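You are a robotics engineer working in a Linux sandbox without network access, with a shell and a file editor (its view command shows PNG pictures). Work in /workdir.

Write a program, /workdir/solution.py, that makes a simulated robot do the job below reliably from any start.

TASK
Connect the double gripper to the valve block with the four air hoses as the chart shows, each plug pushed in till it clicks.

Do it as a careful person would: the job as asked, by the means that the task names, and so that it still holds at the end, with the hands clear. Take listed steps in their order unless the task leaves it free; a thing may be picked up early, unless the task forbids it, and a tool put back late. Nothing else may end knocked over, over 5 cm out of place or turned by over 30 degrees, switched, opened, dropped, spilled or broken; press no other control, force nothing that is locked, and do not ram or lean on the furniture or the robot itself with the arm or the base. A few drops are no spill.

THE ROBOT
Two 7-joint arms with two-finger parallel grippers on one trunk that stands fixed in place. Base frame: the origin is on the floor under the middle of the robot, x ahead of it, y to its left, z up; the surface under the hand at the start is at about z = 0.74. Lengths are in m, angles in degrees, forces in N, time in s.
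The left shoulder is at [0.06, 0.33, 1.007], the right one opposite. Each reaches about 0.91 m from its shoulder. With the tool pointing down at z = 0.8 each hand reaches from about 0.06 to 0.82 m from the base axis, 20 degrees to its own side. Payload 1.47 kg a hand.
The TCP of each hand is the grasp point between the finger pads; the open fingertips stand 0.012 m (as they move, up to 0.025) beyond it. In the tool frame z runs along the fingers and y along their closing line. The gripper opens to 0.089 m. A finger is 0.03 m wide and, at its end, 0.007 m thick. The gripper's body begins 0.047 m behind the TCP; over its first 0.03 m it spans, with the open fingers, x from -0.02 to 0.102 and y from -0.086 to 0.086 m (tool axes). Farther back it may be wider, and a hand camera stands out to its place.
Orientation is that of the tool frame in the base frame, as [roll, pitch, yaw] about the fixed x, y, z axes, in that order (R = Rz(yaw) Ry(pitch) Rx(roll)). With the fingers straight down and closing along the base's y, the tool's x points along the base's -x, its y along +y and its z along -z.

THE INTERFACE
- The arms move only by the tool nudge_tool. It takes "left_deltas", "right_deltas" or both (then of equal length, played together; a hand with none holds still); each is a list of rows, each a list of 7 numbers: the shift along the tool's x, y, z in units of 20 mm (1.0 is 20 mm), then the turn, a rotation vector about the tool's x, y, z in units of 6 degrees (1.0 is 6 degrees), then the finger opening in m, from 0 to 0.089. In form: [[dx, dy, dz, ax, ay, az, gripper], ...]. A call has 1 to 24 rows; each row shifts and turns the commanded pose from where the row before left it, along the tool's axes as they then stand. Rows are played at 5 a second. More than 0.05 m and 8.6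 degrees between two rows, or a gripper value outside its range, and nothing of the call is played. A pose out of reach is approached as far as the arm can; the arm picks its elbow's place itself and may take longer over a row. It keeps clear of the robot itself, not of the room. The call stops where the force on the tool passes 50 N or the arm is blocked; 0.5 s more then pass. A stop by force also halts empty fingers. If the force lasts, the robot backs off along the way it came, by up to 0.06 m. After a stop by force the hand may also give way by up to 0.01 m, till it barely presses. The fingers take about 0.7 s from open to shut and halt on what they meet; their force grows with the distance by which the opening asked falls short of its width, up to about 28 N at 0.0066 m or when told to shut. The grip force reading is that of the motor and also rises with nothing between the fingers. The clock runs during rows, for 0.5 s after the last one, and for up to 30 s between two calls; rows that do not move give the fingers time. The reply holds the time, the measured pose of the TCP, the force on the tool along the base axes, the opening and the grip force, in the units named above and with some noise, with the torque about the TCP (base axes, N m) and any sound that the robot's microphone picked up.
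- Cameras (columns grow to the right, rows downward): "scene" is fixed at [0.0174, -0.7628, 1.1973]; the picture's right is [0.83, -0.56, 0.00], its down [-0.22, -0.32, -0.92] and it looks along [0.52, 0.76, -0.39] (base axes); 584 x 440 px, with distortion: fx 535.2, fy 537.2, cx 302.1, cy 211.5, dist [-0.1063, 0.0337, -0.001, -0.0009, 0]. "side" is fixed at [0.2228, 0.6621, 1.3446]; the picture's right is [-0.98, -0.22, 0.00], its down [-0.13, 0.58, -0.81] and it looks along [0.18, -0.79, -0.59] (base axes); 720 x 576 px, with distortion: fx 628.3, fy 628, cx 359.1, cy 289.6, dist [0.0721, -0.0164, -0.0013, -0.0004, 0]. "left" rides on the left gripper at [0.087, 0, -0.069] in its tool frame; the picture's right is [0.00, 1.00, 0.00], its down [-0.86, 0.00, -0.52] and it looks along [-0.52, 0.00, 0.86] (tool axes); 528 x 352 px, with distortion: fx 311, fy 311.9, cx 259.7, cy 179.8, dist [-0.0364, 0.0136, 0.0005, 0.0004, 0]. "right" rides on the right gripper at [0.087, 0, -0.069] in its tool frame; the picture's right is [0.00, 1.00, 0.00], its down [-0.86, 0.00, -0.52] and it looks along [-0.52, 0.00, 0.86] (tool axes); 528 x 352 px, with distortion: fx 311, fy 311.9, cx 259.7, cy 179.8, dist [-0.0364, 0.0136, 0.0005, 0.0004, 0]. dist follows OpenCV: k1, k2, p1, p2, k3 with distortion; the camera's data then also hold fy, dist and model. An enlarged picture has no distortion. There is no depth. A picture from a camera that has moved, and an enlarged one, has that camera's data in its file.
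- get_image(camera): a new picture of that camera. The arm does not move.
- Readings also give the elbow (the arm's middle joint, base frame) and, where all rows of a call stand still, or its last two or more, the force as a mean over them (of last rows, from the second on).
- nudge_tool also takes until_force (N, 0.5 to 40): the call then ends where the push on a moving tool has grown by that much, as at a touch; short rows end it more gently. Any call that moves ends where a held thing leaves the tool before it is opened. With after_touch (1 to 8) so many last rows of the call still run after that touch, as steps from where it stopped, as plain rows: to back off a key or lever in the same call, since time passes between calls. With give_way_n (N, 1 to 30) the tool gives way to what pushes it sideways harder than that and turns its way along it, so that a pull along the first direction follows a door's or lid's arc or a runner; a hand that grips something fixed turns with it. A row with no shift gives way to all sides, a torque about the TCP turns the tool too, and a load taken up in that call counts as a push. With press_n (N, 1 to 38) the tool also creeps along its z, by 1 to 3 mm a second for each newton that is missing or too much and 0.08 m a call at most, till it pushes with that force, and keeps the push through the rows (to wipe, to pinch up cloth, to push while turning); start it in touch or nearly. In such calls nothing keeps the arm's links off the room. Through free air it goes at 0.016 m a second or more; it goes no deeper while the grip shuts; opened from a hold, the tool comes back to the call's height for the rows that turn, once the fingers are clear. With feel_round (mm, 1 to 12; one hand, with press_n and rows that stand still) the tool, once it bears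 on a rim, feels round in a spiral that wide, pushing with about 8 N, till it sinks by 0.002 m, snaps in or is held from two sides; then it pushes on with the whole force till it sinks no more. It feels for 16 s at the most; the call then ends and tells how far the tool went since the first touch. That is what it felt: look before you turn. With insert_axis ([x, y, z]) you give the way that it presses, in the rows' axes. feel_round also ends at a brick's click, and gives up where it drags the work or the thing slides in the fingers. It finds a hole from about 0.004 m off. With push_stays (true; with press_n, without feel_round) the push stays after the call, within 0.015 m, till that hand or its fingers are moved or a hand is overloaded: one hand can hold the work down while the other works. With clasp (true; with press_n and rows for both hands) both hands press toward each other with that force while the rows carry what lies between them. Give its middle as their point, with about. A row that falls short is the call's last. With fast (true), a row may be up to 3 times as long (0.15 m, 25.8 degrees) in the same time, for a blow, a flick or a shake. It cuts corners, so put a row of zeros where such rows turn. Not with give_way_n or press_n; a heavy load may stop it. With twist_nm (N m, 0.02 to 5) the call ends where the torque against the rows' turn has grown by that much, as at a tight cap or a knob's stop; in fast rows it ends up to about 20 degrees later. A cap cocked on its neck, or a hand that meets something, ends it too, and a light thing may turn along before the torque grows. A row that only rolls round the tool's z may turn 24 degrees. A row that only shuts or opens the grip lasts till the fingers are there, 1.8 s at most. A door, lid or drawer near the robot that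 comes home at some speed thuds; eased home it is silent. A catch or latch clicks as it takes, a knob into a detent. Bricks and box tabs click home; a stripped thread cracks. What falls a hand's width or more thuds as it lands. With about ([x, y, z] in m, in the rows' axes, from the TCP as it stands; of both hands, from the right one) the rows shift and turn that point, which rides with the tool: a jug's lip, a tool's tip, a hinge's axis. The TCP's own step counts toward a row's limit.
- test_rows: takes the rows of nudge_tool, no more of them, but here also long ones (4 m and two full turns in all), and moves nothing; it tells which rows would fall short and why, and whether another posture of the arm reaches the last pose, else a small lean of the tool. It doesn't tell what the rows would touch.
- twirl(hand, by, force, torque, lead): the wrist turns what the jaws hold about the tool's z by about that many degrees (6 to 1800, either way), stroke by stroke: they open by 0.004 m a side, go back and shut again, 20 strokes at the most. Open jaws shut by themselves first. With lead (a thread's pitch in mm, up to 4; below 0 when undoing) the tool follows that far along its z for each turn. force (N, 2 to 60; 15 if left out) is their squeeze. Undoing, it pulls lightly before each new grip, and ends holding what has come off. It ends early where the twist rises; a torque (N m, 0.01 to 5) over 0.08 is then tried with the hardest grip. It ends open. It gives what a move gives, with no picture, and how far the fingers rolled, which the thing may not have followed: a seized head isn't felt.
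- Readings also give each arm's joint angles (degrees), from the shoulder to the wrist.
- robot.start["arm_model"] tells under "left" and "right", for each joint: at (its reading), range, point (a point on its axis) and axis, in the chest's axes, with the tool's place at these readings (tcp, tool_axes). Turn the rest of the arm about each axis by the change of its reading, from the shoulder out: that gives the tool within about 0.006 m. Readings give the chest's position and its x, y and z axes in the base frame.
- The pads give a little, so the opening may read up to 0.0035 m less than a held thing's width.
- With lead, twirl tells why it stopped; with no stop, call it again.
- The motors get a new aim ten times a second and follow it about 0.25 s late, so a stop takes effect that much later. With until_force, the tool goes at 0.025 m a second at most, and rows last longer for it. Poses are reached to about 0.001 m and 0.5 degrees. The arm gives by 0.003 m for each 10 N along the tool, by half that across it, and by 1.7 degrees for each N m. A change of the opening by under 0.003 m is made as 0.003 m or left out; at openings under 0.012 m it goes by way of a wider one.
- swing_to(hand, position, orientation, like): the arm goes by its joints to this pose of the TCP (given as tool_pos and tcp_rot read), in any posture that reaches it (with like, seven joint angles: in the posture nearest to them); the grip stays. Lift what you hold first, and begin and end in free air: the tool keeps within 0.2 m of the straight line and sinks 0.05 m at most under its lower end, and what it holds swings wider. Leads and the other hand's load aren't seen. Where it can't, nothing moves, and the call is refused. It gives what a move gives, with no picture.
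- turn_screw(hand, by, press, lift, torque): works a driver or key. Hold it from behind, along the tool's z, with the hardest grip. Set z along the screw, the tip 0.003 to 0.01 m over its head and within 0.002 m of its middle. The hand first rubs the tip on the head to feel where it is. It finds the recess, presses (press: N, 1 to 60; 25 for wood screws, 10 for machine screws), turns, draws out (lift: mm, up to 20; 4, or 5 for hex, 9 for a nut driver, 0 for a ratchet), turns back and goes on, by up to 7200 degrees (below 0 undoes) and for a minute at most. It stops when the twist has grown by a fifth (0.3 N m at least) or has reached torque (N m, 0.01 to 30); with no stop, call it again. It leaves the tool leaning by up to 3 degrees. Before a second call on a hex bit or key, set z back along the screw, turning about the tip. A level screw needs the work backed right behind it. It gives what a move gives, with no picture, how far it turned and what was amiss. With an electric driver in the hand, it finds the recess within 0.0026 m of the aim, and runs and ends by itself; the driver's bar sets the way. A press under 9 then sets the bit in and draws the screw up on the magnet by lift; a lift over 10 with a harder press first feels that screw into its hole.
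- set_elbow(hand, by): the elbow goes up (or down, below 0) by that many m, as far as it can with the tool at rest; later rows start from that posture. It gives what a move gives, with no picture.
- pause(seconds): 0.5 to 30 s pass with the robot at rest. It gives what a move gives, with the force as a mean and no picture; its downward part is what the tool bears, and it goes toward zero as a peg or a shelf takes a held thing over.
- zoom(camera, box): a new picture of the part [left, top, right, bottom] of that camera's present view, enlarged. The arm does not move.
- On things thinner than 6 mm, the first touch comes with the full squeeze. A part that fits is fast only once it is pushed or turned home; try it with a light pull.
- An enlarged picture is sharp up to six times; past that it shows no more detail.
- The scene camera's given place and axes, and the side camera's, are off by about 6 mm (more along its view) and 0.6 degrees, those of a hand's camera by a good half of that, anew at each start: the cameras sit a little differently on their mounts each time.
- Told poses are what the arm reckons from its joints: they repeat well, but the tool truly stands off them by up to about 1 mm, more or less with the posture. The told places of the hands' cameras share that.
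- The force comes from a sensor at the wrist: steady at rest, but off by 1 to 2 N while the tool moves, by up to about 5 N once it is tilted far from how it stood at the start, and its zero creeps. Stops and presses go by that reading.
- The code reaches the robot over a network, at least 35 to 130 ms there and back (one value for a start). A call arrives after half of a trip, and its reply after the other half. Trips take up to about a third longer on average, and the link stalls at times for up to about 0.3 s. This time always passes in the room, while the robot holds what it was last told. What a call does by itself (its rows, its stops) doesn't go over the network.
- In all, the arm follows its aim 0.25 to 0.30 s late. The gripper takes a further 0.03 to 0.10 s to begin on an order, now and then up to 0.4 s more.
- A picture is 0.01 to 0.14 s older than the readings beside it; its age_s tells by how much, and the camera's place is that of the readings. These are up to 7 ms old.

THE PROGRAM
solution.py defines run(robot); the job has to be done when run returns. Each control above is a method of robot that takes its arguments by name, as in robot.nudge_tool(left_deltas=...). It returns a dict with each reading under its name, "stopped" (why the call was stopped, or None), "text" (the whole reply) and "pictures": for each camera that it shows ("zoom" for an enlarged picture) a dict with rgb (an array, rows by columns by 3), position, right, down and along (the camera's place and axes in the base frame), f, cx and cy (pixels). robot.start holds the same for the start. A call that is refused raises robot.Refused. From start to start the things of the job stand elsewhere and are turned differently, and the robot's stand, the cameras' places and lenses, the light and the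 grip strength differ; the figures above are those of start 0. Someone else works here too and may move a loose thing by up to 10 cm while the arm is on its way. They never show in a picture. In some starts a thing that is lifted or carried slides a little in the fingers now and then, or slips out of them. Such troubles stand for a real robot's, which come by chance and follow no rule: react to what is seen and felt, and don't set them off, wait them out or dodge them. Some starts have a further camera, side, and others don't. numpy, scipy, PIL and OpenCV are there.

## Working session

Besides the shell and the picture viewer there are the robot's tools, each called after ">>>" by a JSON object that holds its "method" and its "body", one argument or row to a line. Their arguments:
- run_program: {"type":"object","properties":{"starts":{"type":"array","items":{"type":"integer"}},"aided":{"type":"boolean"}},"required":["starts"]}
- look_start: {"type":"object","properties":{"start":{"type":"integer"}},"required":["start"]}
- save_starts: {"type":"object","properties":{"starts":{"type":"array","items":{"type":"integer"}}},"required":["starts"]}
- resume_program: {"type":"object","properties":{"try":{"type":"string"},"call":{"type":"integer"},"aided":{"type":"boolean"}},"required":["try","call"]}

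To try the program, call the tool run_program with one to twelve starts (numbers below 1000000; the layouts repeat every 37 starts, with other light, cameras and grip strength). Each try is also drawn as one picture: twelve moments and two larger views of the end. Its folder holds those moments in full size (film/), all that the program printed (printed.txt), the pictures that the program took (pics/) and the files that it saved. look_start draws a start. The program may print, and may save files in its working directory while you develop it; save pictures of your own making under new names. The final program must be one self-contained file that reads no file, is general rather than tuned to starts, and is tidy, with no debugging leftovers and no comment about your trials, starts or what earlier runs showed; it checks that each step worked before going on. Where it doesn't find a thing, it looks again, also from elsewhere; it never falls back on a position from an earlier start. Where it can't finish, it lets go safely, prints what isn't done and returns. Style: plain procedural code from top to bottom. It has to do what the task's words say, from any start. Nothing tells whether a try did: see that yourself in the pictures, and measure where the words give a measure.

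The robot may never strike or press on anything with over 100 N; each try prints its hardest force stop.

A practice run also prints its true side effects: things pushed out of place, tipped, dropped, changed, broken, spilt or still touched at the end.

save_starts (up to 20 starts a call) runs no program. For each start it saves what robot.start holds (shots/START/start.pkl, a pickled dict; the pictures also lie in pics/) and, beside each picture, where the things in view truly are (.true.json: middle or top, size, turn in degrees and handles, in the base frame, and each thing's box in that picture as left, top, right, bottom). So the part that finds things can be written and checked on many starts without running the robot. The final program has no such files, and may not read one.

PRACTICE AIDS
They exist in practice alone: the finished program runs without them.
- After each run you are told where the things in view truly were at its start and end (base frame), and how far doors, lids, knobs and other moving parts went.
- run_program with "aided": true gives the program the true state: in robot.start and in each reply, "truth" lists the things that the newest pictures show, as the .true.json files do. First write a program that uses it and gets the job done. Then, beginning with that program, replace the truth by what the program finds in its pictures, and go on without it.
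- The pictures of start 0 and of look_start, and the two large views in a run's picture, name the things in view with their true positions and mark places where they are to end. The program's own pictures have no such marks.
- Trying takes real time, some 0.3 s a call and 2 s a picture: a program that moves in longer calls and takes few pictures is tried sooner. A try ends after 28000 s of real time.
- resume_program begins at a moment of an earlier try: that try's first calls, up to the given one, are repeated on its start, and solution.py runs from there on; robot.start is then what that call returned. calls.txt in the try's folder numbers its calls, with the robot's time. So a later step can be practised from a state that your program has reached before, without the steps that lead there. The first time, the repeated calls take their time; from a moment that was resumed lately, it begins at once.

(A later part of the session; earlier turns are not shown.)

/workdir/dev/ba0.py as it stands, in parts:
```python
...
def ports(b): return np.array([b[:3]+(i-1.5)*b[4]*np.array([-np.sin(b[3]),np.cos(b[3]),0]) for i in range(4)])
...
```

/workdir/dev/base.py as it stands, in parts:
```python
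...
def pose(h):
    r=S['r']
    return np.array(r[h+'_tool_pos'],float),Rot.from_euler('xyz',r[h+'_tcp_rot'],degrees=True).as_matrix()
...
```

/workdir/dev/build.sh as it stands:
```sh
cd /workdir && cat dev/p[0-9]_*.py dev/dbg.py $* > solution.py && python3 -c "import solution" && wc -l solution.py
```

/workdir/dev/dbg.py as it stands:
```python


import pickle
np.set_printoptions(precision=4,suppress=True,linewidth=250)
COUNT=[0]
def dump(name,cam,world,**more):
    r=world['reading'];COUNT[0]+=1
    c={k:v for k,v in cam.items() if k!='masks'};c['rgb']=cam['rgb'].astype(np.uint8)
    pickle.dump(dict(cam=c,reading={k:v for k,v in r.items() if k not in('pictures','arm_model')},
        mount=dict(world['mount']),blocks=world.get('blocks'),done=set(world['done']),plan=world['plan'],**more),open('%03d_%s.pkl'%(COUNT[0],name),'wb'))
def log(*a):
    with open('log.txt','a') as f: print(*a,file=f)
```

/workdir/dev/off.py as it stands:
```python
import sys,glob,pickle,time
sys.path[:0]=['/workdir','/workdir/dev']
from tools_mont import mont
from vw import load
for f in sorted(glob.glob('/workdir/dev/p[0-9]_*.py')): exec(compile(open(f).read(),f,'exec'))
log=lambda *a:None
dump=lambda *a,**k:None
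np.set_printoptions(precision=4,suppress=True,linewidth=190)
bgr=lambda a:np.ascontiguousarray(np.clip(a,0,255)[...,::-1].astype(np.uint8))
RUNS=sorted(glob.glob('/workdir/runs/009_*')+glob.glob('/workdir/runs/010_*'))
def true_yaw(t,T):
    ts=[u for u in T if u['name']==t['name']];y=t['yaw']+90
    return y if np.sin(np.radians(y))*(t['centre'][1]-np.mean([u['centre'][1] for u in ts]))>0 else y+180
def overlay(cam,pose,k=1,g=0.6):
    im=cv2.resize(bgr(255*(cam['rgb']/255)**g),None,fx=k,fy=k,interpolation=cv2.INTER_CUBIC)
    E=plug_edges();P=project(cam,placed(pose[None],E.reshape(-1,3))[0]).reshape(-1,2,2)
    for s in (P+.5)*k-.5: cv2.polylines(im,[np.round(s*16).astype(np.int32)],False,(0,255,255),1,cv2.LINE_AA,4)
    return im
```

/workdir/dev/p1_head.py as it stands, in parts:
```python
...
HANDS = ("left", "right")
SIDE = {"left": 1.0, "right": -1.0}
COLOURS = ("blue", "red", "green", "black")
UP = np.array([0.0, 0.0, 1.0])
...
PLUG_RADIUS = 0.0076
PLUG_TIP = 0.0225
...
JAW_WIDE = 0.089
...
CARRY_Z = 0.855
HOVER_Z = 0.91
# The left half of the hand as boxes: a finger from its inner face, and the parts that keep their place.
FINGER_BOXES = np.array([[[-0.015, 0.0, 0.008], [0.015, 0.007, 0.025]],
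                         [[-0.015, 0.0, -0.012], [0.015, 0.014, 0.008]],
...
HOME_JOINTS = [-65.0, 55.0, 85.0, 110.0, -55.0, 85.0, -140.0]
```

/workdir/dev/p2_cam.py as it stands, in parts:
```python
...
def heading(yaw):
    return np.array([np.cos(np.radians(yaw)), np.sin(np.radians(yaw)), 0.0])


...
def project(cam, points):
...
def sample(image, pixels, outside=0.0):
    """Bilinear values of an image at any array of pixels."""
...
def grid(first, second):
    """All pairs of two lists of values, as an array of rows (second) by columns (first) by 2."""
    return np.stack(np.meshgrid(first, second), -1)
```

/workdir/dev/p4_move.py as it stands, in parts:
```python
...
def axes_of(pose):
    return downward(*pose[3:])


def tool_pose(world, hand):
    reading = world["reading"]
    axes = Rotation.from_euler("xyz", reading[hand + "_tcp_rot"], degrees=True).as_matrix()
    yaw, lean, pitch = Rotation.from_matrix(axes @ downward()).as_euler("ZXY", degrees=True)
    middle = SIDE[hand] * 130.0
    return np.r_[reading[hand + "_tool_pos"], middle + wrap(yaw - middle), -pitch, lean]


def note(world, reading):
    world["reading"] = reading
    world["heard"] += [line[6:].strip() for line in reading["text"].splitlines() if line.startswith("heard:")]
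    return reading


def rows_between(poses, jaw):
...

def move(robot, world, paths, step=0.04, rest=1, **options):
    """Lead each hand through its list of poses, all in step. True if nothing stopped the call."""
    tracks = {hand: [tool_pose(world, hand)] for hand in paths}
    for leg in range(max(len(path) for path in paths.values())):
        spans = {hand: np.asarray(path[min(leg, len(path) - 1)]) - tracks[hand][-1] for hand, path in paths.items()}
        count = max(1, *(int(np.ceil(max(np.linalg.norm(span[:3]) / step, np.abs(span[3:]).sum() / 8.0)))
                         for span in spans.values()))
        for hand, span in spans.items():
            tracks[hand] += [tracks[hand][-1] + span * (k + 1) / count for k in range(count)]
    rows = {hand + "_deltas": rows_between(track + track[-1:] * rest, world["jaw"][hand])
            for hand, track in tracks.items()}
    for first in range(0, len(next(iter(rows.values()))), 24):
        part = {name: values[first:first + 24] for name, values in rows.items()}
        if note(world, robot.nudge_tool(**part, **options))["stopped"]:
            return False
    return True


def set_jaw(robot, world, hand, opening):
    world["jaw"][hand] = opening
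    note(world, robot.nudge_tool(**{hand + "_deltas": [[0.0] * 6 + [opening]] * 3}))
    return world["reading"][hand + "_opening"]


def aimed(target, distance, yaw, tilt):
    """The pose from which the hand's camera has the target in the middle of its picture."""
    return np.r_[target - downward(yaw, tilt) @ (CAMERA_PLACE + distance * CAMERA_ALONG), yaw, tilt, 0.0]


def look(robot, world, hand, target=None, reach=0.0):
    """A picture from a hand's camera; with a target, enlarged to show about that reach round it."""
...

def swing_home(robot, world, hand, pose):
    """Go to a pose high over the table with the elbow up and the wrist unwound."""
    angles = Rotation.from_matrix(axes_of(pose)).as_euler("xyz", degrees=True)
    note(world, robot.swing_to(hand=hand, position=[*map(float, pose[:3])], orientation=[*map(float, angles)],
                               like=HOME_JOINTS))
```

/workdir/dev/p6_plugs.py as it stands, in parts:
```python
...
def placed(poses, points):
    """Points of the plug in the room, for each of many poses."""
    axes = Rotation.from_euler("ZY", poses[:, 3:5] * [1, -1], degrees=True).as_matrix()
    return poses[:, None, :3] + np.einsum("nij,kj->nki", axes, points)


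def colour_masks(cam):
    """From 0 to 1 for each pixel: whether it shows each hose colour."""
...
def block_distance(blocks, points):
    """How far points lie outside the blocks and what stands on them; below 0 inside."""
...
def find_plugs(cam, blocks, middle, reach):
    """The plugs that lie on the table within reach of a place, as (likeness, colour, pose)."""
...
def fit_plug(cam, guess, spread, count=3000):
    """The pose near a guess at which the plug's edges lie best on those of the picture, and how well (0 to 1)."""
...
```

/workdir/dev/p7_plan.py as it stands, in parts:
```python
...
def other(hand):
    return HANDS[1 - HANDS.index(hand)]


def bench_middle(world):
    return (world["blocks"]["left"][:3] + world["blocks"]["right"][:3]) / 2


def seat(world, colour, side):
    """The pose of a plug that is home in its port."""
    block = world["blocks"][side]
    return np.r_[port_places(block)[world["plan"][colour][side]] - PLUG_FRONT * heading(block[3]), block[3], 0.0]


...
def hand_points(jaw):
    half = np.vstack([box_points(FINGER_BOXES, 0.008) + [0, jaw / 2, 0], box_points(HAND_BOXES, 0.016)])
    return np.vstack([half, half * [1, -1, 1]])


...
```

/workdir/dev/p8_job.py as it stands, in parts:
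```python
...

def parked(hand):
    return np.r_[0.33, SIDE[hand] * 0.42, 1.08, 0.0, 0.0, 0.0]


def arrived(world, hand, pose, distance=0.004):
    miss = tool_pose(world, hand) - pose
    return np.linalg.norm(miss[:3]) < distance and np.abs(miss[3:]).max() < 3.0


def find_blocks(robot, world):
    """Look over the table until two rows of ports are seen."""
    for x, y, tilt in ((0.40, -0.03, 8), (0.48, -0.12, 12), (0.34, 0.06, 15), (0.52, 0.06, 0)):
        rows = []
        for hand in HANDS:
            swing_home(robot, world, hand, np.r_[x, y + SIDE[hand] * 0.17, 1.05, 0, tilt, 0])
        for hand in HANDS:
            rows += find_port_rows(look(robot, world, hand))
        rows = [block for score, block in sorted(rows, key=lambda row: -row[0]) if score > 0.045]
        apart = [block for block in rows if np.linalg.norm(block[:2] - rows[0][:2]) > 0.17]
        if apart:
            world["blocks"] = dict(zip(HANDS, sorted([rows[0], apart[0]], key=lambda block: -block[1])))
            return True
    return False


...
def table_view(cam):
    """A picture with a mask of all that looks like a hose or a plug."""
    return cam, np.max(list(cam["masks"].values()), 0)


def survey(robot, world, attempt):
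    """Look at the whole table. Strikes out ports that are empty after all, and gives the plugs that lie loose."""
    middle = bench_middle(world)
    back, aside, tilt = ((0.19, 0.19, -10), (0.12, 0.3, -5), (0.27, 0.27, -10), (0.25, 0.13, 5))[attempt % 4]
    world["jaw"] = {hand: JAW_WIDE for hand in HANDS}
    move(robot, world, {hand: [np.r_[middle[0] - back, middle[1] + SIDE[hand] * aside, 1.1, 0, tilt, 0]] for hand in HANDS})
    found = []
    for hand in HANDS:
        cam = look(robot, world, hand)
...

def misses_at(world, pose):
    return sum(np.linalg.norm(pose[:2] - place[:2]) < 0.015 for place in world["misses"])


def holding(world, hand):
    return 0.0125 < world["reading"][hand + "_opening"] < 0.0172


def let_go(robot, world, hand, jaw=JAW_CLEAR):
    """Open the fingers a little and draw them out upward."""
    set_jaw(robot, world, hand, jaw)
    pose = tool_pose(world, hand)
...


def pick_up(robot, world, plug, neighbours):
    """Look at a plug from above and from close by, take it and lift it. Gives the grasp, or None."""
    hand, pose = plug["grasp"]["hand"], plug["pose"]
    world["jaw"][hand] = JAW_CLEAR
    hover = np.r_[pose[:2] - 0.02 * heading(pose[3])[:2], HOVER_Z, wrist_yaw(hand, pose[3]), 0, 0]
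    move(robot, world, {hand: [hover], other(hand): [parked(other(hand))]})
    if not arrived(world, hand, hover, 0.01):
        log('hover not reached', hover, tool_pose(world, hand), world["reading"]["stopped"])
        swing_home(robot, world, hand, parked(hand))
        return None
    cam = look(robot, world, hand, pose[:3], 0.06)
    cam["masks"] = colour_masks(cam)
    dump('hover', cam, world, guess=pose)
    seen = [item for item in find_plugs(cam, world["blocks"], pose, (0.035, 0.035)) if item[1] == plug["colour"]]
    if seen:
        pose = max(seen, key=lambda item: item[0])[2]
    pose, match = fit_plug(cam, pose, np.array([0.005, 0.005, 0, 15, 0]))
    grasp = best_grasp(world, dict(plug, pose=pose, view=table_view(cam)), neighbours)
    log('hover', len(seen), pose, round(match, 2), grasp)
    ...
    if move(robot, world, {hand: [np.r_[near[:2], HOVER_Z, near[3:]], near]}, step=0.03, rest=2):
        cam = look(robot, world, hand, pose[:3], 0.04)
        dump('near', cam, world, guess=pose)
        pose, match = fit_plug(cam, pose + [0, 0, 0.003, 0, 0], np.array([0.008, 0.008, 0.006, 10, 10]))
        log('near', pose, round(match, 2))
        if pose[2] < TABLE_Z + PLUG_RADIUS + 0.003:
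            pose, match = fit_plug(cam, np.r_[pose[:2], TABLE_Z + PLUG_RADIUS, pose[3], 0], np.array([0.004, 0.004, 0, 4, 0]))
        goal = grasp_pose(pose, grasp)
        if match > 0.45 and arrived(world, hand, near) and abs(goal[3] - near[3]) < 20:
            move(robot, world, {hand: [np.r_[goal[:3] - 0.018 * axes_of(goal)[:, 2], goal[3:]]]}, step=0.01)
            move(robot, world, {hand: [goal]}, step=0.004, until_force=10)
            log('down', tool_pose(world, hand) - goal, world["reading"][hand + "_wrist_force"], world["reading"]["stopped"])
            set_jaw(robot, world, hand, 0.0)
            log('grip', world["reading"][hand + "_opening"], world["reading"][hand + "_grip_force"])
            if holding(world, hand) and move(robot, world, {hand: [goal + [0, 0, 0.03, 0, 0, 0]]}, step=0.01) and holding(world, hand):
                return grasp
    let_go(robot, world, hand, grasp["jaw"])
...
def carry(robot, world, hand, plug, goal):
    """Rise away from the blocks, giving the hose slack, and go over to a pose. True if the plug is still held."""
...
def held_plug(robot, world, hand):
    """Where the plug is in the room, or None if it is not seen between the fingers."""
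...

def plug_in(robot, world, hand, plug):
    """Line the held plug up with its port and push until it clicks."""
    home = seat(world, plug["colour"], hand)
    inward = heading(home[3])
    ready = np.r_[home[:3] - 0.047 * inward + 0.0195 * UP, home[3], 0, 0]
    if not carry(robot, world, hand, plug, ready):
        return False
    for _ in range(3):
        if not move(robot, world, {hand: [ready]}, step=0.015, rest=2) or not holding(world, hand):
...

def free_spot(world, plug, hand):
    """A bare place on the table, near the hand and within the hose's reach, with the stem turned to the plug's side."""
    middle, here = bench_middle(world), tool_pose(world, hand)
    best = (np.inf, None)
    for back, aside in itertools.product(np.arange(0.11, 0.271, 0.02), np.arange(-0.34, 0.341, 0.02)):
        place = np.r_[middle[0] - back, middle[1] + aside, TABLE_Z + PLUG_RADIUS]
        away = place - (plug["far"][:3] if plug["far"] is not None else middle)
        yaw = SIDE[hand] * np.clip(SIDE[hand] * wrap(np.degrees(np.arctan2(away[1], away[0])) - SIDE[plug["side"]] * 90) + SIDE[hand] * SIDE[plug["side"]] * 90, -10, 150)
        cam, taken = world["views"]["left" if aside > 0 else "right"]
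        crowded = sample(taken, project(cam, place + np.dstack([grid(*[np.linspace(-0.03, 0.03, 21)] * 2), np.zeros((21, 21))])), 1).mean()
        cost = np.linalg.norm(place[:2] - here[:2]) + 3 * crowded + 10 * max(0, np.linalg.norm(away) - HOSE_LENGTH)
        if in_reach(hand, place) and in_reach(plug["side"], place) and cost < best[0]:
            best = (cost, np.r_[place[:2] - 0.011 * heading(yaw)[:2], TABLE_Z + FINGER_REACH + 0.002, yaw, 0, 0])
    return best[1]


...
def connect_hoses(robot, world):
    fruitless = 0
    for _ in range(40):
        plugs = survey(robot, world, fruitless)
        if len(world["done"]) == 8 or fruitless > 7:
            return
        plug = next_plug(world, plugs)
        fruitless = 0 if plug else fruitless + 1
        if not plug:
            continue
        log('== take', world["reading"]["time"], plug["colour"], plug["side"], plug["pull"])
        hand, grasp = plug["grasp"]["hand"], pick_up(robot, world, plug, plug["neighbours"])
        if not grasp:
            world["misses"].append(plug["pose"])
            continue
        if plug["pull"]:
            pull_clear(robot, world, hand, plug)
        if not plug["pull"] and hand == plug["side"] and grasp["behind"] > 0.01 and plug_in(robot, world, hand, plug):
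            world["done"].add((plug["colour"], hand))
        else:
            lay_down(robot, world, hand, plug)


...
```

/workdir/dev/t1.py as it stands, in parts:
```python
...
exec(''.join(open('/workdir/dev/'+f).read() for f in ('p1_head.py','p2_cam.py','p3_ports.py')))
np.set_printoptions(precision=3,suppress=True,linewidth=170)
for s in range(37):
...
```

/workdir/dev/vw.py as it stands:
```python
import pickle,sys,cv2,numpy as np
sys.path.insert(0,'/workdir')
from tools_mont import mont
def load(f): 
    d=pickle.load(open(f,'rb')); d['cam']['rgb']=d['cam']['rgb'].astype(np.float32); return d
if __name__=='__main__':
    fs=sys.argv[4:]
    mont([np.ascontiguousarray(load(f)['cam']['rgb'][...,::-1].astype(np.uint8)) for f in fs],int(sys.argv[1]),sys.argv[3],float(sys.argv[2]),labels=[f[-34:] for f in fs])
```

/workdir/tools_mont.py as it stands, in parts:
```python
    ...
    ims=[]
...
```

```bash
cd /workdir; cp -r dev /tmp/dev_v1; python3 - <<'E'
import re
s=open('dev/p4_move.py').read()
a=s.index('def move(');b=s.index('def set_jaw')
s=s[:a]+'''def arrived(world, hand, pose):
    miss = tool_pose(world, hand) - pose
    return np.linalg.norm(miss[:3]) < 0.008 and np.abs(miss[3:]).max() < 5.0


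def move(robot, world, paths, step=0.04, rest=1, **options):
    """Lead each hand through its list of poses, all in step. True if they got there."""
    tracks = {hand: [tool_pose(world, hand)] for hand in paths}
    for leg in range(max(len(path) for path in paths.values())):
        spans = {hand: path[min(leg, len(path) - 1)] - tracks[hand][-1] for hand, path in paths.items()}
        count = int(np.ceil(max(max(np.linalg.norm(span[:3]) / step, np.abs(span[3:]).sum() / 8.0, 1.0)
                                for span in spans.values())))
        for hand, span in spans.items():
            tracks[hand] += [tracks[hand][-1] + span * (k + 1) / count for k in range(count)]
    for track in tracks.values():
        track += track[-1:] * rest
    for first in range(0, len(track) - 1, 24):
        parts = {hand: track[first:first + 25] for hand, track in tracks.items()}
        rows = {hand + "_deltas": rows_between(part, world["jaw"][hand]) for hand, part in parts.items()}
        stopped = note(world, robot.nudge_tool(**rows, **options))["stopped"]
        if stopped or not all(arrived(world, hand, part[-1]) for hand, part in parts.items()):
            log('!move', stopped, {h: tool_pose(world, h) - p[-1] for h, p in parts.items()}, [l[:200] for l in world["reading"]["text"].splitlines() if 'reach' in l or 'short' in l or 'block' in l])
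            return False
    return True


'''+s[b:]
a=s.index('def swing_home')
s=s[:a]+'''def swing_home(robot, world, hand, pose):
    """Lift an empty hand clear and swing it to a pose high over the table, with the elbow out and the wrist unwound."""
    here = tool_pose(world, hand)
    if here[2] < SWING_Z - 0.01:
        move(robot, world, {hand: [np.r_[here[:2], SWING_Z, here[3:]]]})
    if tool_pose(world, hand)[2] > SWING_Z - 0.03:
        angles = Rotation.from_matrix(axes_of(pose)).as_euler("xyz", degrees=True)
        try:
            note(world, robot.swing_to(hand=hand, position=[*map(float, pose[:3])],
                                       orientation=[*map(float, angles)], like=HOME_JOINTS))
        except robot.Refused as e:
            log('!swing', e)
            pass
    return arrived(world, hand, pose) or move(robot, world, {hand: [pose]})
'''
open('dev/p4_move.py','w').write(s)
s=open('dev/p1_head.py').read()
s=s.replace('HOVER_Z = 0.91\n','HOVER_Z = 0.91\nSWING_Z = 1.0\n')
open('dev/p1_head.py','w').write(s)
E
grep -n "swing" runs/012_start0/calls.txt | head; sed -n 1,14p runs/012_start0/calls.txt | cut -c1-160; ls runs/012_start0 | tr '\n' ' ' | cut -c1-600; nproc
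```

```text
1:1 3.7 s swing_to
2:2 8.4 s swing_to
1 3.7 s swing_to
2 8.4 s swing_to
3 8.5 s get_image
4 8.9 s get_image
5 11.4 s nudge_tool
6 11.5 s get_image
7 13.4 s nudge_tool
8 13.4 s get_image
9 13.6 s zoom
10 16.5 s nudge_tool
11 16.5 s get_image
12 18.9 s nudge_tool
13 19.0 s get_image
14 20.8 s nudge_tool
001_over_left.pkl 002_over_right.pkl 003_hover.pkl 004_near.pkl 005_held.pkl 006_held.pkl 007_held.pkl 008_held.pkl 009_held.pkl 010_held.pkl 011_held.pkl 012_held.pkl 013_held.pkl 014_held.pkl 015_held.pkl 016_held.pkl 017_held.pkl 018_held.pkl 019_over_left.pkl 020_over_right.pkl 021_hover.pkl 022_near.pkl 023_held.pkl 024_held.pkl 025_held.pkl 026_held.pkl 027_held.pkl 028_held.pkl 029_held.pkl 030_held.pkl 031_held.pkl 032_held.pkl 033_held.pkl 034_held.pkl 035_held.pkl 036_held.pkl calls.txt film film.png log.txt pics printed.txt solution.py 
2
```

```bash
cd /workdir; python3 - <<'E'
s=open('dev/p8_job.py').read()
def cut(a,b,new):
    global s
    i=s.index(a);j=s.index(b) if b else len(s)
    s=s[:i]+new+s[j:]
cut('def parked','def find_blocks','''def parked(hand):
    return np.r_[0.33, SIDE[hand] * 0.46, 1.08, 0.0, 0.0, 0.0]


''')
cut('def survey','def misses_at','''def inspect(robot, world, hand):
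    """Look closely at this hand's block. Notes which plugs are home, and gives those that stick out of their ports."""
    block, loose = world["blocks"][hand], []
    inward = heading(block[3])
    if not move(robot, world, {hand: [aimed(block[:3], 0.2, block[3], 0)], other(hand): [parked(other(hand))]}):
        return loose
    cam = look(robot, world, hand, block[:3] - 0.015 * inward, 0.055)
    dump('inspect', cam, world, hand=hand)
    masks = colour_masks(cam)
    for colour in COLOURS:
        home = seat(world, colour, hand)
        pose, match = fit_plug(cam, np.r_[home[:3] - 0.006 * inward, home[3:]], np.array([0.009, 0.001, 0, 0, 0]), 600)
        shown = body_shown(cam, masks[colour], pose)
        short = (home[:3] - pose[:3]) @ inward
        if shown > 0.3 or (colour, hand) in world["done"]: log('inspect', colour, hand, 'short %.1f match %.2f shown %.2f' % (short * 1000, match, shown), (colour, hand) in world["done"])
        if shown < 0.6 or match < 0.35 or short > 0.002:
            world["done"].discard((colour, hand))
            if shown > 0.6 and match > 0.35:
                loose.append({"colour": colour, "side": hand, "pose": pose, "far": None})
    return loose


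def body_shown(cam, mask, pose):
    flat = grid(np.linspace(-0.011, 0.003, 6), np.linspace(-0.004, 0.004, 4)).reshape(-1, 2)
    return sample(mask, project(cam, placed(pose[None], np.c_[flat, np.full(len(flat), 0.003)]))).mean()


def survey(robot, world, attempt):
    """Look at the whole table, and give the plugs that lie loose on it."""
    middle = bench_middle(world)
    back, aside, tilt = ((0.19, 0.19, -10), (0.12, 0.3, -5), (0.27, 0.27, -10), (0.25, 0.15, 5))[attempt % 4]
    for hand in sorted(HANDS, key=lambda hand: tool_pose(world, hand)[2]):
        swing_home(robot, world, hand, np.r_[middle[0] - back, middle[1] + SIDE[hand] * aside, 1.1, 0, tilt, 0])
    world["jaw"] = {hand: JAW_WIDE for hand in HANDS}
    move(robot, world, {hand: [tool_pose(world, hand)] for hand in HANDS}, rest=3)
    found = []
    for hand in HANDS:
        cam = look(robot, world, hand)
        cam["masks"] = colour_masks(cam)
        world["views"][hand] = table_view(cam)
        dump('over_' + hand, cam, world)
        found += [(*item, world["views"][hand]) for item in find_plugs(cam, world["blocks"], middle - [0.135, 0, 0], (0.21, 0.5))]
    plugs = []
    for colour in COLOURS:
        sides, ends = [side for side in HANDS if (colour, side) not in world["done"]], []
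        seated = [seat(world, colour, side) for side in HANDS if side not in sides]
        seen = [item for item in found if item[1] == colour]
        for likeness, _, pose, view in sorted(seen, key=lambda item: 0.1 * misses_at(world, item[2]) - item[0]):
            known = seated + [end["pose"] for end in ends]
            if all(np.linalg.norm(project(view[0], pose[:3]) - project(view[0], place[:3])) > 10 for place in known):
                ends.append({"colour": colour, "pose": pose, "view": view})
        ends = sorted(ends[:len(sides)], key=lambda end: -end["pose"][1])
        if len(ends) == 1 and len(sides) == 2:
            sides = ["left" if heading(ends[0]["pose"][3])[1] > 0 else "right"]
        for end, side in zip(ends, sides):
            far = seated + [another["pose"] for another in ends if another is not end]
            plugs.append(dict(end, side=side, far=far[0] if far else None))
    return plugs


''')
s=s.replace('''    move(robot, world, {hand: [hover], other(hand): [parked(other(hand))]})
    if not arrived(world, hand, hover, 0.01):
        log('hover not reached', hover, tool_pose(world, hand), world["reading"]["stopped"])
        swing_home(robot, world, hand, parked(hand))
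        return None
''','''    if not move(robot, world, {hand: [hover], other(hand): [parked(other(hand))]}):
        return None
''')
s=s.replace("if match > 0.45 and arrived(world, hand, near) and abs","if match > 0.45 and abs")
cut('def plug_in','def free_spot','''def lined_up(world, hand, held, home, rise):
    """The tool's pose that would put the held plug home, its stem rising a little against the wrist's give; or None."""
    pose = tool_pose(world, hand)
    tip = (placed(held[None], np.array([[PLUG_TIP, 0, 0]]))[0, 0] - pose[:3]) @ axes_of(pose)
    for spare in (0.0, 2.0, 4.0, -2.0, -4.0):
        goal = np.r_[home[:4], pose[4] - held[4] + rise + spare, 0.0]
        goal[:3] += PLUG_TIP * heading(home[3]) - axes_of(goal) @ tip
        gap = block_distance(world["blocks"], goal[:3] + hand_points(2 * PLUG_RADIUS) @ axes_of(goal).T).min()
        log('gap %.1f tilt %.1f' % (gap * 1000, goal[4]), tip * 1000)
        if gap > 0.001 and abs(goal[4]) < 20:
            return goal
    return None


def plug_in(robot, world, hand, plug):
    """Line the held plug up with its port and push until it clicks."""
    home = seat(world, plug["colour"], hand)
    inward = heading(home[3])
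    ready = np.r_[home[:3] - 0.047 * inward + 0.0195 * UP, home[3], 0, 0]
    if not carry(robot, world, hand, plug, ready):
        return False
    for rise in (3.5, 5.0, 2.0, 3.5):
        if not move(robot, world, {hand: [ready]}, step=0.015, rest=2) or not holding(world, hand):
            return False
        held = held_plug(robot, world, hand)
        goal = None if held is None else lined_up(world, hand, held, home, rise)
        if goal is None:
            return False
        for before in (0.022, 0.017):
            move(robot, world, {hand: [np.r_[goal[:3] - before * inward, goal[3:]]]}, step=0.004, rest=2)
        log('lined', (tool_pose(world, hand) - goal) * [1000, 1000, 1000, 1, 1, 1], world["reading"][hand + "_wrist_force"], world["reading"][hand + "_opening"])
        if not holding(world, hand):
            return False
        world["heard"].clear()
        note(world, robot.nudge_tool(**{hand + "_deltas": [[0.0] * 7] * 8}, press_n=32, feel_round=5,
                                     insert_axis=[*map(float, inward @ axes_of(goal))]))
        log('pushed', (tool_pose(world, hand) - goal) * [1000, 1000, 1000, 1, 1, 1], world["heard"], world["reading"][hand + "_wrist_force"],
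            [line[-26:] for line in world["reading"]["text"].splitlines() if "first touch" in line], str(world["reading"]["stopped"])[30:75])
        if any("snap" in sound or "click" in sound for sound in world["heard"]):
            let_go(robot, world, hand)
            return True
        pose = tool_pose(world, hand)
        move(robot, world, {hand: [np.r_[pose[:3] - 0.022 * inward, pose[3:]]]}, step=0.004)
    return False


''')
s=s.replace('''            world["done"].add((plug["colour"], hand))
        else:''','''            world["done"].add((plug["colour"], hand))
            inspect(robot, world, hand)
        else:''')
s=s.replace('''and grasp["behind"] > 0.01 and plug_in''','''and grasp["behind"] > 0.01 and grasp["tilt"] >= 0 and plug_in''')
open('dev/p8_job.py','w').write(s)
E
cat >> dev/dbg.py <<'E'
np.set_printoptions(precision=3,suppress=True,linewidth=250)
E
sed -i 's/precision=3/precision=4/' dev/dbg.py; sh dev/build.sh
```

```text
963 solution.py
```

>>> {"method": "run_program", "body": {
  "starts": [5,36,1,9],
  "aided": true
}}

```text
start 5: the program ran to its end; ended at 942 s after 499 calls; force stops 0; side effects: none; picture: runs/013_start5/film.png
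truly, at the start (base frame, m): blue air hose middle [0.547, -0.074, 0.743]; blue hose plug middle [0.487, 0.17, 0.748], turned -167.0 degrees; blue hose plug middle [0.609, -0.317, 0.748], turned -166.0 degrees; red air hose middle [0.431, 0.116, 0.743]; red hose plug middle [0.477, 0.363, 0.748], turned 169.0 degrees; red hose plug middle [0.386, -0.131, 0.748], turned 170.0 degrees; green air hose middle [0.577, 0.089, 0.743]; green hose plug middle [0.567, 0.339, 0.748], turned -180.0 degrees; green hose plug middle [0.623, -0.156, 0.748], turned -159.0 degrees; black air hose middle [0.474, 0.012, 0.743]; black hose plug middle [0.479, 0.263, 0.748], turned 178.0 degrees; black hose plug middle [0.469, -0.239, 0.748], turned 179.0 degrees
truly, at the end (base frame, m): blue air hose middle [0.526, 0.012, 0.758]; blue hose plug middle [0.631, 0.17, 0.785], turned 90.0 degrees; blue hose plug middle [0.631, -0.13, 0.785], turned -90.0 degrees; red air hose middle [0.506, 0.037, 0.762]; red hose plug middle [0.631, 0.13, 0.785], turned 90.0 degrees; red hose plug middle [0.631, -0.05, 0.785], turned -90.0 degrees; green air hose middle [0.521, -0.019, 0.759]; green hose plug middle [0.631, 0.09, 0.785], turned 90.0 degrees; green hose plug middle [0.631, -0.17, 0.785], turned -90.0 degrees; black air hose middle [0.504, -0.022, 0.76]; black hose plug middle [0.631, 0.05, 0.785], turned 90.0 degrees; black hose plug middle [0.631, -0.09, 0.785], turned -90.0 degrees; steel pulley middle [0.52, 0.535, 0.749], turned -90.0 degrees; brown sample box lid flap middle [0.54, 0.625, 0.741], turned to 0.0 degrees (shut 90.0, open 0.0); brown sample box right lid wing middle [0.444, 0.713, 0.741], turned to 0.0 degrees (shut 90.0, open 0.0); blue spacer middle [0.61, 0.535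, 0.749], turned -90.0 degrees
truly, parts that move: brown sample box lid flap turns from 90 (shut) to 0 (open) degrees: 0 at the start, 0 to 0 on the way, 0 at the end; brown sample box right lid wing turns from 90 (shut) to 0 (open) degrees: 0 at the start, 0 to 0 on the way, 0 at the end; brown sample box lid turns from 90 (shut) to 0 (open) degrees: 0 at the start, 0 to 0 on the way, 0 at the end
done 7 942.2

start 36: the program ran to its end; ended at 393 s after 242 calls; force stops 0; side effects: none; picture: runs/013_start36/film.png
truly, at the start (base frame, m): blue air hose middle [0.557, -0.183, 0.743]; blue hose plug middle [0.519, 0.065, 0.748], turned -169.0 degrees; blue hose plug middle [0.592, -0.432, 0.748], turned -172.0 degrees; red air hose middle [0.427, -0.024, 0.743]; red hose plug middle [0.417, 0.227, 0.748], turned -178.0 degrees; red hose plug middle [0.438, -0.275, 0.748], turned -178.0 degrees; green air hose middle [0.527, -0.118, 0.743]; green hose plug middle [0.528, 0.132, 0.748], turned -178.0 degrees; green hose plug middle [0.532, -0.368, 0.748], turned -174.0 degrees; black air hose middle [0.515, -0.09, 0.744]; black hose plug middle [0.467, 0.157, 0.748], turned -167.0 degrees; black hose plug middle [0.547, -0.338, 0.748], turned -178.0 degrees
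truly, at the end (base frame, m): blue air hose middle [0.525, -0.078, 0.76]; blue hose plug middle [0.631, 0.07, 0.785], turned 90.0 degrees; blue hose plug middle [0.631, -0.23, 0.785], turned -90.0 degrees; red air hose middle [0.506, -0.063, 0.762]; red hose plug middle [0.631, 0.03, 0.785], turned 90.0 degrees; red hose plug middle [0.631, -0.15, 0.785], turned -90.0 degrees; green air hose middle [0.518, -0.133, 0.76]; green hose plug middle [0.631, -0.01, 0.785], turned 90.0 degrees; green hose plug middle [0.631, -0.27, 0.785], turned -90.0 degrees; black air hose middle [0.507, -0.105, 0.761]; black hose plug middle [0.631, -0.05, 0.785], turned 90.0 degrees; black hose plug middle [0.631, -0.19, 0.785], turned -90.0 degrees
truly, parts that move: brown sample box right lid wing turns from 90 (shut) to 0 (open) degrees: 0 at the start, 0 to 0 on the way, 0 at the end; brown sample box lid flap turns from 90 (shut) to 0 (open) degrees: 0 at the start, 0 to 0 on the way, 0 at the end; brown sample box lid turns from 90 (shut) to 0 (open) degrees: 0 at the start, 0 to 0 on the way, 0 at the end
done 8 391.9

start 1: the program ran to its end; ended at 987 s after 486 calls; force stops 0; side effects: none; picture: runs/013_start1/film.png
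truly, at the start (base frame, m): blue air hose middle [0.497, 0.032, 0.744]; blue hose plug middle [0.443, 0.276, 0.748], turned -173.0 degrees; blue hose plug middle [0.555, -0.212, 0.748], turned -172.0 degrees; red air hose middle [0.371, -0.165, 0.743]; red hose plug middle [0.39, 0.085, 0.748], turned 176.0 degrees; red hose plug middle [0.352, -0.415, 0.748], turned 176.0 degrees; green air hose middle [0.544, -0.066, 0.743]; green hose plug middle [0.579, 0.175, 0.748], turned -174.0 degrees; green hose plug middle [0.489, -0.305, 0.748], turned -178.0 degrees; black air hose middle [0.439, -0.078, 0.744]; black hose plug middle [0.522, 0.148, 0.748], turned 146.0 degrees; black hose plug middle [0.426, -0.324, 0.748], turned 174.0 degrees; steel pulley middle [0.47, 0.435, 0.749], turned -90.0 degrees; blue spacer middle [0.56, 0.435, 0.749], turned -90.0 degrees
truly, at the end (base frame, m): blue air hose middle [0.473, -0.08, 0.762]; blue hose plug middle [0.581, 0.07, 0.785], turned 90.0 degrees; blue hose plug middle [0.581, -0.23, 0.785], turned -90.0 degrees; red air hose middle [0.456, -0.064, 0.762]; red hose plug middle [0.581, 0.03, 0.785], turned 90.0 degrees; red hose plug middle [0.581, -0.15, 0.785], turned -90.0 degrees; green air hose middle [0.469, -0.133, 0.758]; green hose plug middle [0.581, -0.01, 0.785], turned 90.0 degrees; green hose plug middle [0.581, -0.27, 0.785], turned -90.0 degrees; black air hose middle [0.454, -0.114, 0.76]; black hose plug middle [0.581, -0.05, 0.785], turned 90.0 degrees; black hose plug middle [0.581, -0.19, 0.785], turned -90.0 degrees
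truly, parts that move: brown sample box right lid wing turns from 90 (shut) to 0 (open) degrees: 0 at the start, 0 to 0 on the way, 0 at the end; brown sample box lid flap turns from 90 (shut) to 0 (open) degrees: 0 at the start, 0 to 0 on the way, 0 at the end; brown sample box lid turns from 90 (shut) to 0 (open) degrees: 0 at the start, 0 to 0 on the way, 0 at the end
done 7 985.5

start 9: the program ran to its end; ended at 392 s after 223 calls; force stops 0; side effects: none; picture: runs/013_start9/film.png
truly, at the start (base frame, m): blue air hose middle [0.535, -0.187, 0.745]; blue hose plug middle [0.548, 0.052, 0.748], turned -159.0 degrees; blue hose plug middle [0.505, -0.426, 0.748], turned -169.0 degrees; red air hose middle [0.373, -0.188, 0.743]; red hose plug middle [0.385, 0.063, 0.748], turned 177.0 degrees; red hose plug middle [0.361, -0.438, 0.748], turned 177.0 degrees; green air hose middle [0.525, -0.058, 0.743]; green hose plug middle [0.485, 0.189, 0.748], turned -172.0 degrees; green hose plug middle [0.56, -0.306, 0.748], turned -171.0 degrees; black air hose middle [0.364, -0.034, 0.743]; black hose plug middle [0.392, 0.215, 0.748], turned 174.0 degrees; black hose plug middle [0.336, -0.284, 0.748], turned 174.0 degrees
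truly, at the end (base frame, m): blue air hose middle [0.475, -0.08, 0.761]; blue hose plug middle [0.581, 0.07, 0.785], turned 90.0 degrees; blue hose plug middle [0.581, -0.23, 0.785], turned -90.0 degrees; red air hose middle [0.46, -0.075, 0.761]; red hose plug middle [0.581, 0.03, 0.785], turned 90.0 degrees; red hose plug middle [0.581, -0.15, 0.785], turned -90.0 degrees; green air hose middle [0.466, -0.139, 0.76]; green hose plug middle [0.581, -0.01, 0.785], turned 90.0 degrees; green hose plug middle [0.581, -0.27, 0.785], turned -90.0 degrees; black air hose middle [0.455, -0.102, 0.761]; black hose plug middle [0.581, -0.05, 0.785], turned 90.0 degrees; black hose plug middle [0.581, -0.19, 0.785], turned -90.0 degrees
truly, parts that move: brown sample box lid flap turns from 90 (shut) to 0 (open) degrees: 0 at the start, 0 to 0 on the way, 0 at the end
done 8 391.2
```

```bash
cd /workdir; for s in 5 1; do echo START $s; grep -E "^(== |inspect|!|pushed|lay|pull)" runs/013_start$s/log.txt | cut -c1-170 | head -52; done
```

```text
START 5
== take 39.2 green left True
pull 0.27880279197249 0.34479451934038374 124.57171350628477
lay [  0.3735   0.3304   0.767  115.3554   0.       0.    ]
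!move stopped in row 6 (left hand): the force on the tool changed by as much as was asked; the commanded pose now lies on the row's line, as far along as the tool got {'l
== take 73.5 green right False
pushed [ -2.6711   0.6261   4.3231  -0.4478 -10.5071  -1.6884] [] [-3.1, -2.2, 1.0] [': [0.0118, 0.0004, 0.0041]']  it sank and bears again, or is held from two
lay [  0.5053  -0.0692   0.767  -71.4363   0.       0.    ]
!move stopped in row 5 (right hand): the force on the tool changed by as much as was asked; the commanded pose now lies on the row's line, as far along as the tool got {'
== take 119.8 green right False
pushed [  6.9982   0.6935   1.3609   0.1414 -10.4223  -1.3874] ['snap'] [-0.9, -1.0, -0.3] [': [0.0158, 0.0006, 0.0017]']  it sank and bears again, or is held from two
inspect green right short 0.4 match 0.52 shown 1.00 True
== take 159.3 green left False
pushed [ 3.0453 -0.0877  0.929   0.2972 -5.2515  1.8993] ['snap'] [-0.8, 0.1, -0.2] [' [0.0117, -0.0002, 0.0014]'] it sank and bears again, or is held from two 
inspect green left short 0.7 match 0.48 shown 1.00 True
== take 201.8 red right False
pushed [ 3.0625  0.7046  1.0606 -0.2703 -5.7188 -1.4981] ['snap'] [0.6, 0.1, -1.0] [': [0.0121, 0.0006, 0.0014]']  it sank and bears again, or is held from two
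inspect red right short -0.2 match 0.57 shown 1.00 True
inspect green right short -0.1 match 0.53 shown 1.00 True
== take 240.5 black right False
pushed [ 3.6351  0.2607  0.88   -0.073  -6.1259 -1.1978] ['snap'] [-0.2, -0.1, -0.5] [': [0.0128, 0.0004, 0.0012]']  it sank and bears again, or is held from two
inspect red right short 0.2 match 0.57 shown 1.00 True
inspect green right short 0.3 match 0.52 shown 1.00 True
inspect black right short 0.1 match 0.53 shown 0.61 True
== take 279.0 blue left False
pushed [ 5.4833  0.1439  2.1523  0.0417 -9.5092  1.8885] ['snap'] [-1.9, 0.5, 1.1] [' [0.0154, -0.0002, 0.0023]'] it sank and bears again, or is held from two 
inspect blue left short -0.0 match 0.48 shown 1.00 True
inspect green left short 0.1 match 0.47 shown 1.00 True
== take 319.5 blue right False
pushed [ 4.9506  0.3231  1.2389  0.1989 -9.5974 -2.0857] ['snap'] [-2.0, -0.9, 0.7] [': [0.0147, 0.0005, 0.0018]']  it sank and bears again, or is held from two
inspect blue right short 0.4 match 0.51 shown 1.00 True
inspect red right short 0.4 match 0.57 shown 1.00 True
inspect green right short 0.6 match 0.52 shown 1.00 True
inspect black right short 0.5 match 0.54 shown 0.59 True
== take 361.0 black left False
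pushed [ 5.5758 -0.171   1.7283 -0.1629 -9.6162  1.7873] ['snap'] [-1.3, 0.7, 0.7] [' [0.0152, -0.0004, 0.0022]'] it sank and bears again, or is held from two 
inspect blue left short 0.6 match 0.48 shown 1.00 True
inspect green left short 0.8 match 0.48 shown 1.00 True
inspect black left short 0.6 match 0.47 shown 0.78 True
== take 401.8 red left False
pushed [ 4.5461 -0.0699  1.9491  0.0015 -9.6961  2.0852] ['snap'] [-1.2, -0.2, 0.7] [' [0.0143, -0.0004, 0.0022]'] it sank and bears again, or is held from two 
inspect blue left short 0.4 match 0.48 shown 1.00 True
inspect red left short 0.5 match 0.55 shown 1.00 True
inspect green left short 0.4 match 0.49 shown 1.00 True
inspect black left short 0.4 match 0.45 shown 0.75 True
== take 451.9 black right False
== take 479.0 black right False
== take 498.7 black right False
== take 528.5 black right False
== take 555.6 black right False
== take 575.6 black right False
== take 598.0 black right False
== take 619.1 black right False
START 1
== take 41.3 blue right False
pushed [  8.1194   0.741    2.6225  -0.1681 -10.3765  -0.099 ] ['snap'] [-2.7, 0.3, 1.1] [': [0.0158, 0.0002, 0.0038]']  it sank and bears again, or is held from two
inspect blue right short 0.7 match 0.44 shown 1.00 True
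== take 84.1 green left False
pushed [ 4.0164 -0.8982  2.5586  0.3069 -9.2272  2.6862] ['snap'] [-0.8, 0.3, 0.3] [' [0.0145, -0.0008, 0.0027]'] it sank and bears again, or is held from two 
inspect green left short 0.4 match 0.46 shown 1.00 True
== take 127.2 black left False
pushed [ 2.9292 -0.4208  1.1264  0.1202 -5.6075  1.799 ] ['snap'] [-0.3, 0.3, -0.1] [' [0.0119, -0.0004, 0.0018]'] it sank and bears again, or is held from two 
inspect green left short 1.2 match 0.46 shown 1.00 True
inspect black left short 1.2 match 0.43 shown 0.80 True
== take 166.9 red left False
pushed [ 5.4963 -0.2225  1.0831  0.348  -9.5516  1.785 ] ['snap'] [-1.1, 1.2, -0.1] [' [0.0149, -0.0004, 0.0019]'] it sank and bears again, or is held from two 
inspect red left short 0.9 match 0.54 shown 1.00 True
inspect green left short 1.0 match 0.44 shown 1.00 True
inspect black left short 1.0 match 0.43 shown 0.72 True
== take 206.8 black right False
pushed [ 3.8975  0.6625  0.2107 -0.2562 -5.3385 -0.4993] ['snap'] [-1.0, -0.1, -0.9] [': [0.0121, 0.0002, 0.0014]']  it sank and bears again, or is held from two
inspect blue right short 0.5 match 0.48 shown 1.00 True
inspect black right short 0.6 match 0.48 shown 0.59 True
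== take 244.9 green right False
pushed [ 4.3885  0.3358  1.0624 -0.2547 -8.491  -0.2987] ['snap'] [-2.3, -0.9, 0.3] [' [0.0134, -0.0001, 0.0012]']  it sank and bears again, or is held from two
inspect blue right short 0.4 match 0.45 shown 1.00 True
inspect green right short 0.4 match 0.47 shown 1.00 True
inspect black right short 0.2 match 0.47 shown 0.63 False
== take 295.0 red right False
pushed [ 5.4384  0.4421 -0.6112 -0.2823 -5.8481 -1.3964] ['snap'] [-1.5, 0.2, -0.9] [': [0.0121, 0.0006, 0.0007]']  it sank and bears again, or is held from two
inspect blue right short 0.4 match 0.44 shown 1.00 True
inspect red right short 0.2 match 0.53 shown 1.00 True
inspect green right short 0.6 match 0.49 shown 1.00 True
inspect black right short 0.5 match 0.49 shown 0.52 False
== take 335.6 blue left False
pushed [ 3.3981 -0.0458  1.4355 -0.1417 -7.1168  1.6956] ['snap'] [-0.6, -0.6, -0.3] [': [0.0125, -0.0004, 0.002]'] it sank and bears again, or is held from two 
inspect blue left short -0.0 match 0.45 shown 1.00 True
inspect red left short 0.2 match 0.53 shown 1.00 True
inspect green left short 0.3 match 0.46 shown 1.00 True
inspect black left short 0.3 match 0.43 shown 0.76 True
== take 377.7 black right False
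== take 404.4 black right False
== take 424.4 black right False
== take 447.2 black right False
== take 467.2 black right False
== take 487.1 black right False
== take 506.9 black right False
== take 526.9 black right False
== take 547.7 black right False
== take 575.5 black right False
== take 595.8 black right False
== take 623.0 black right False
== take 650.2 black right False
== take 670.5 black right False
== take 690.9 black right False
== take 717.4 black right False
```

```bash
cd /workdir; python3 - <<'E'
exec(open('/workdir/dev/off.py').read())
fs=[sorted(glob.glob(f'runs/013_start{s}/*_inspect.pkl')) for s in (5,1,36,9)]
ims=[]
for l in fs:
    for hand in HANDS:
        d=[x for x in (pickle.load(open(f,'rb')) for f in l) if x['hand']==hand][-1]
        ims.append(bgr(d['cam']['rgb']))
print(ims[0].shape)
ims=[cv2.resize(i,(528,352),interpolation=cv2.INTER_AREA) for i in ims[:6]]
cv2.imwrite('/tmp/a.png',np.vstack([np.hstack(ims[i:i+2]) for i in (0,2,4)]))
E
grep -A9 "== take 451.9" runs/013_start5/log.txt | cut -c1-200; grep -A12 "== take 73.5" runs/013_start5/log.txt | cut -c1-200;  grep -A6 "== take 377.7" runs/013_start1/log.txt | cut -c1-200
```

```text
(354, 528, 3)
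== take 451.9 black right False
hover 0 [ 0.6707 -0.451   0.7476 93.7927  0.    ] 0.19 {'hand': 'right', 'behind': 0.011, 'tilt': 0, 'lean': 0, 'jaw': 0.026, 'floor': 0.0062, 'cost': np.float64(0.6384960412979126)}
plugs [('black', 'r', 9, -452, 72, None)]
plugs [('black', 'r', -27, -456, 83, 1.1)]
== take 479.0 black right False
hover 0 [ 0.6617 -0.453   0.7476 88.9364  0.    ] 0.18 {'hand': 'right', 'behind': 0.011, 'tilt': 0, 'lean': 0, 'jaw': 0.026, 'floor': 0.0062, 'cost': np.float64(0.6678603291511536)}
plugs [('black', 'r', 12, -454, 84, 1.2)]
== take 498.7 black right False
hover 0 [ 0.6278 -0.4514  0.7476 95.5533  0.    ] 0.18 {'hand': 'right', 'behind': 0.011, 'tilt': 0, 'lean': 0, 'jaw': 0.026, 'floor': 0.0062, 'cost': np.float64(0.6466323137283325)}
plugs [('black', 'r', 9, -452, 72, None)]
== take 73.5 green right False
hover 1 [  0.6158  -0.0883   0.7476 -54.8846   0.    ] 0.6 {'hand': 'right', 'behind': 0.011, 'tilt': 0, 'lean': 22, 'jaw': 0.021, 'floor': 0.0005, 'cost': np.float64(3.7236478328704834)}
near [  0.6162  -0.0885   0.7469 -55.0247   0.13  ] 0.63
down [-0.0001  0.0002 -0.0002  0.0354 -0.2157 -0.0001] [0.1, 0.7, 0.1] None
grip 0.0151 28.3
carry True None 0.0151 [-0.3, -0.3, -0.1]
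held [ 0.0426  0.0418 -3.923  -0.514  -0.3042] 0.53
gap 4.9 tilt 3.8 [-33.548   -0.1599  23.5424]
lined [-16.3711   0.5261  -0.0769   0.0475  -0.2042  -0.0998] [-0.2, -0.4, -0.3] 0.0151
pushed [ -2.6711   0.6261   4.3231  -0.4478 -10.5071  -1.6884] [] [-3.1, -2.2, 1.0] [': [0.0118, 0.0004, 0.0041]']  it sank and bears again, or is held from two
held [ 1.4223  0.0781 -7.8978 -0.3772 15.7592] 0.5
lay [  0.5053  -0.0692   0.767  -71.4363   0.       0.    ]
carry True None 0.014 [-0.1, -0.1, 0.1]
== take 377.7 black right False
hover 0 [ 0.5798 -0.5515  0.7476 87.8804  0.    ] 0.16 {'hand': 'right', 'behind': 0.011, 'tilt': 0, 'lean': 0, 'jaw': 0.026, 'floor': 0.0062, 'cost': np.float64(0.5791316628456116)}
plugs [('black', 'r', 9, -454, 77, None)]
plugs [('black', 'r', -27, -456, 83, 1.0)]
== take 404.4 black right False
hover 0 [ 0.6204 -0.5511  0.7476 90.005   0.    ] 0.16 {'hand': 'right', 'behind': 0.011, 'tilt': 0, 'lean': 0, 'jaw': 0.026, 'floor': 0.0062, 'cost': np.float64(0.5586976408958435)}
plugs [('black', 'r', 8, -454, 103, 1.2)]
```

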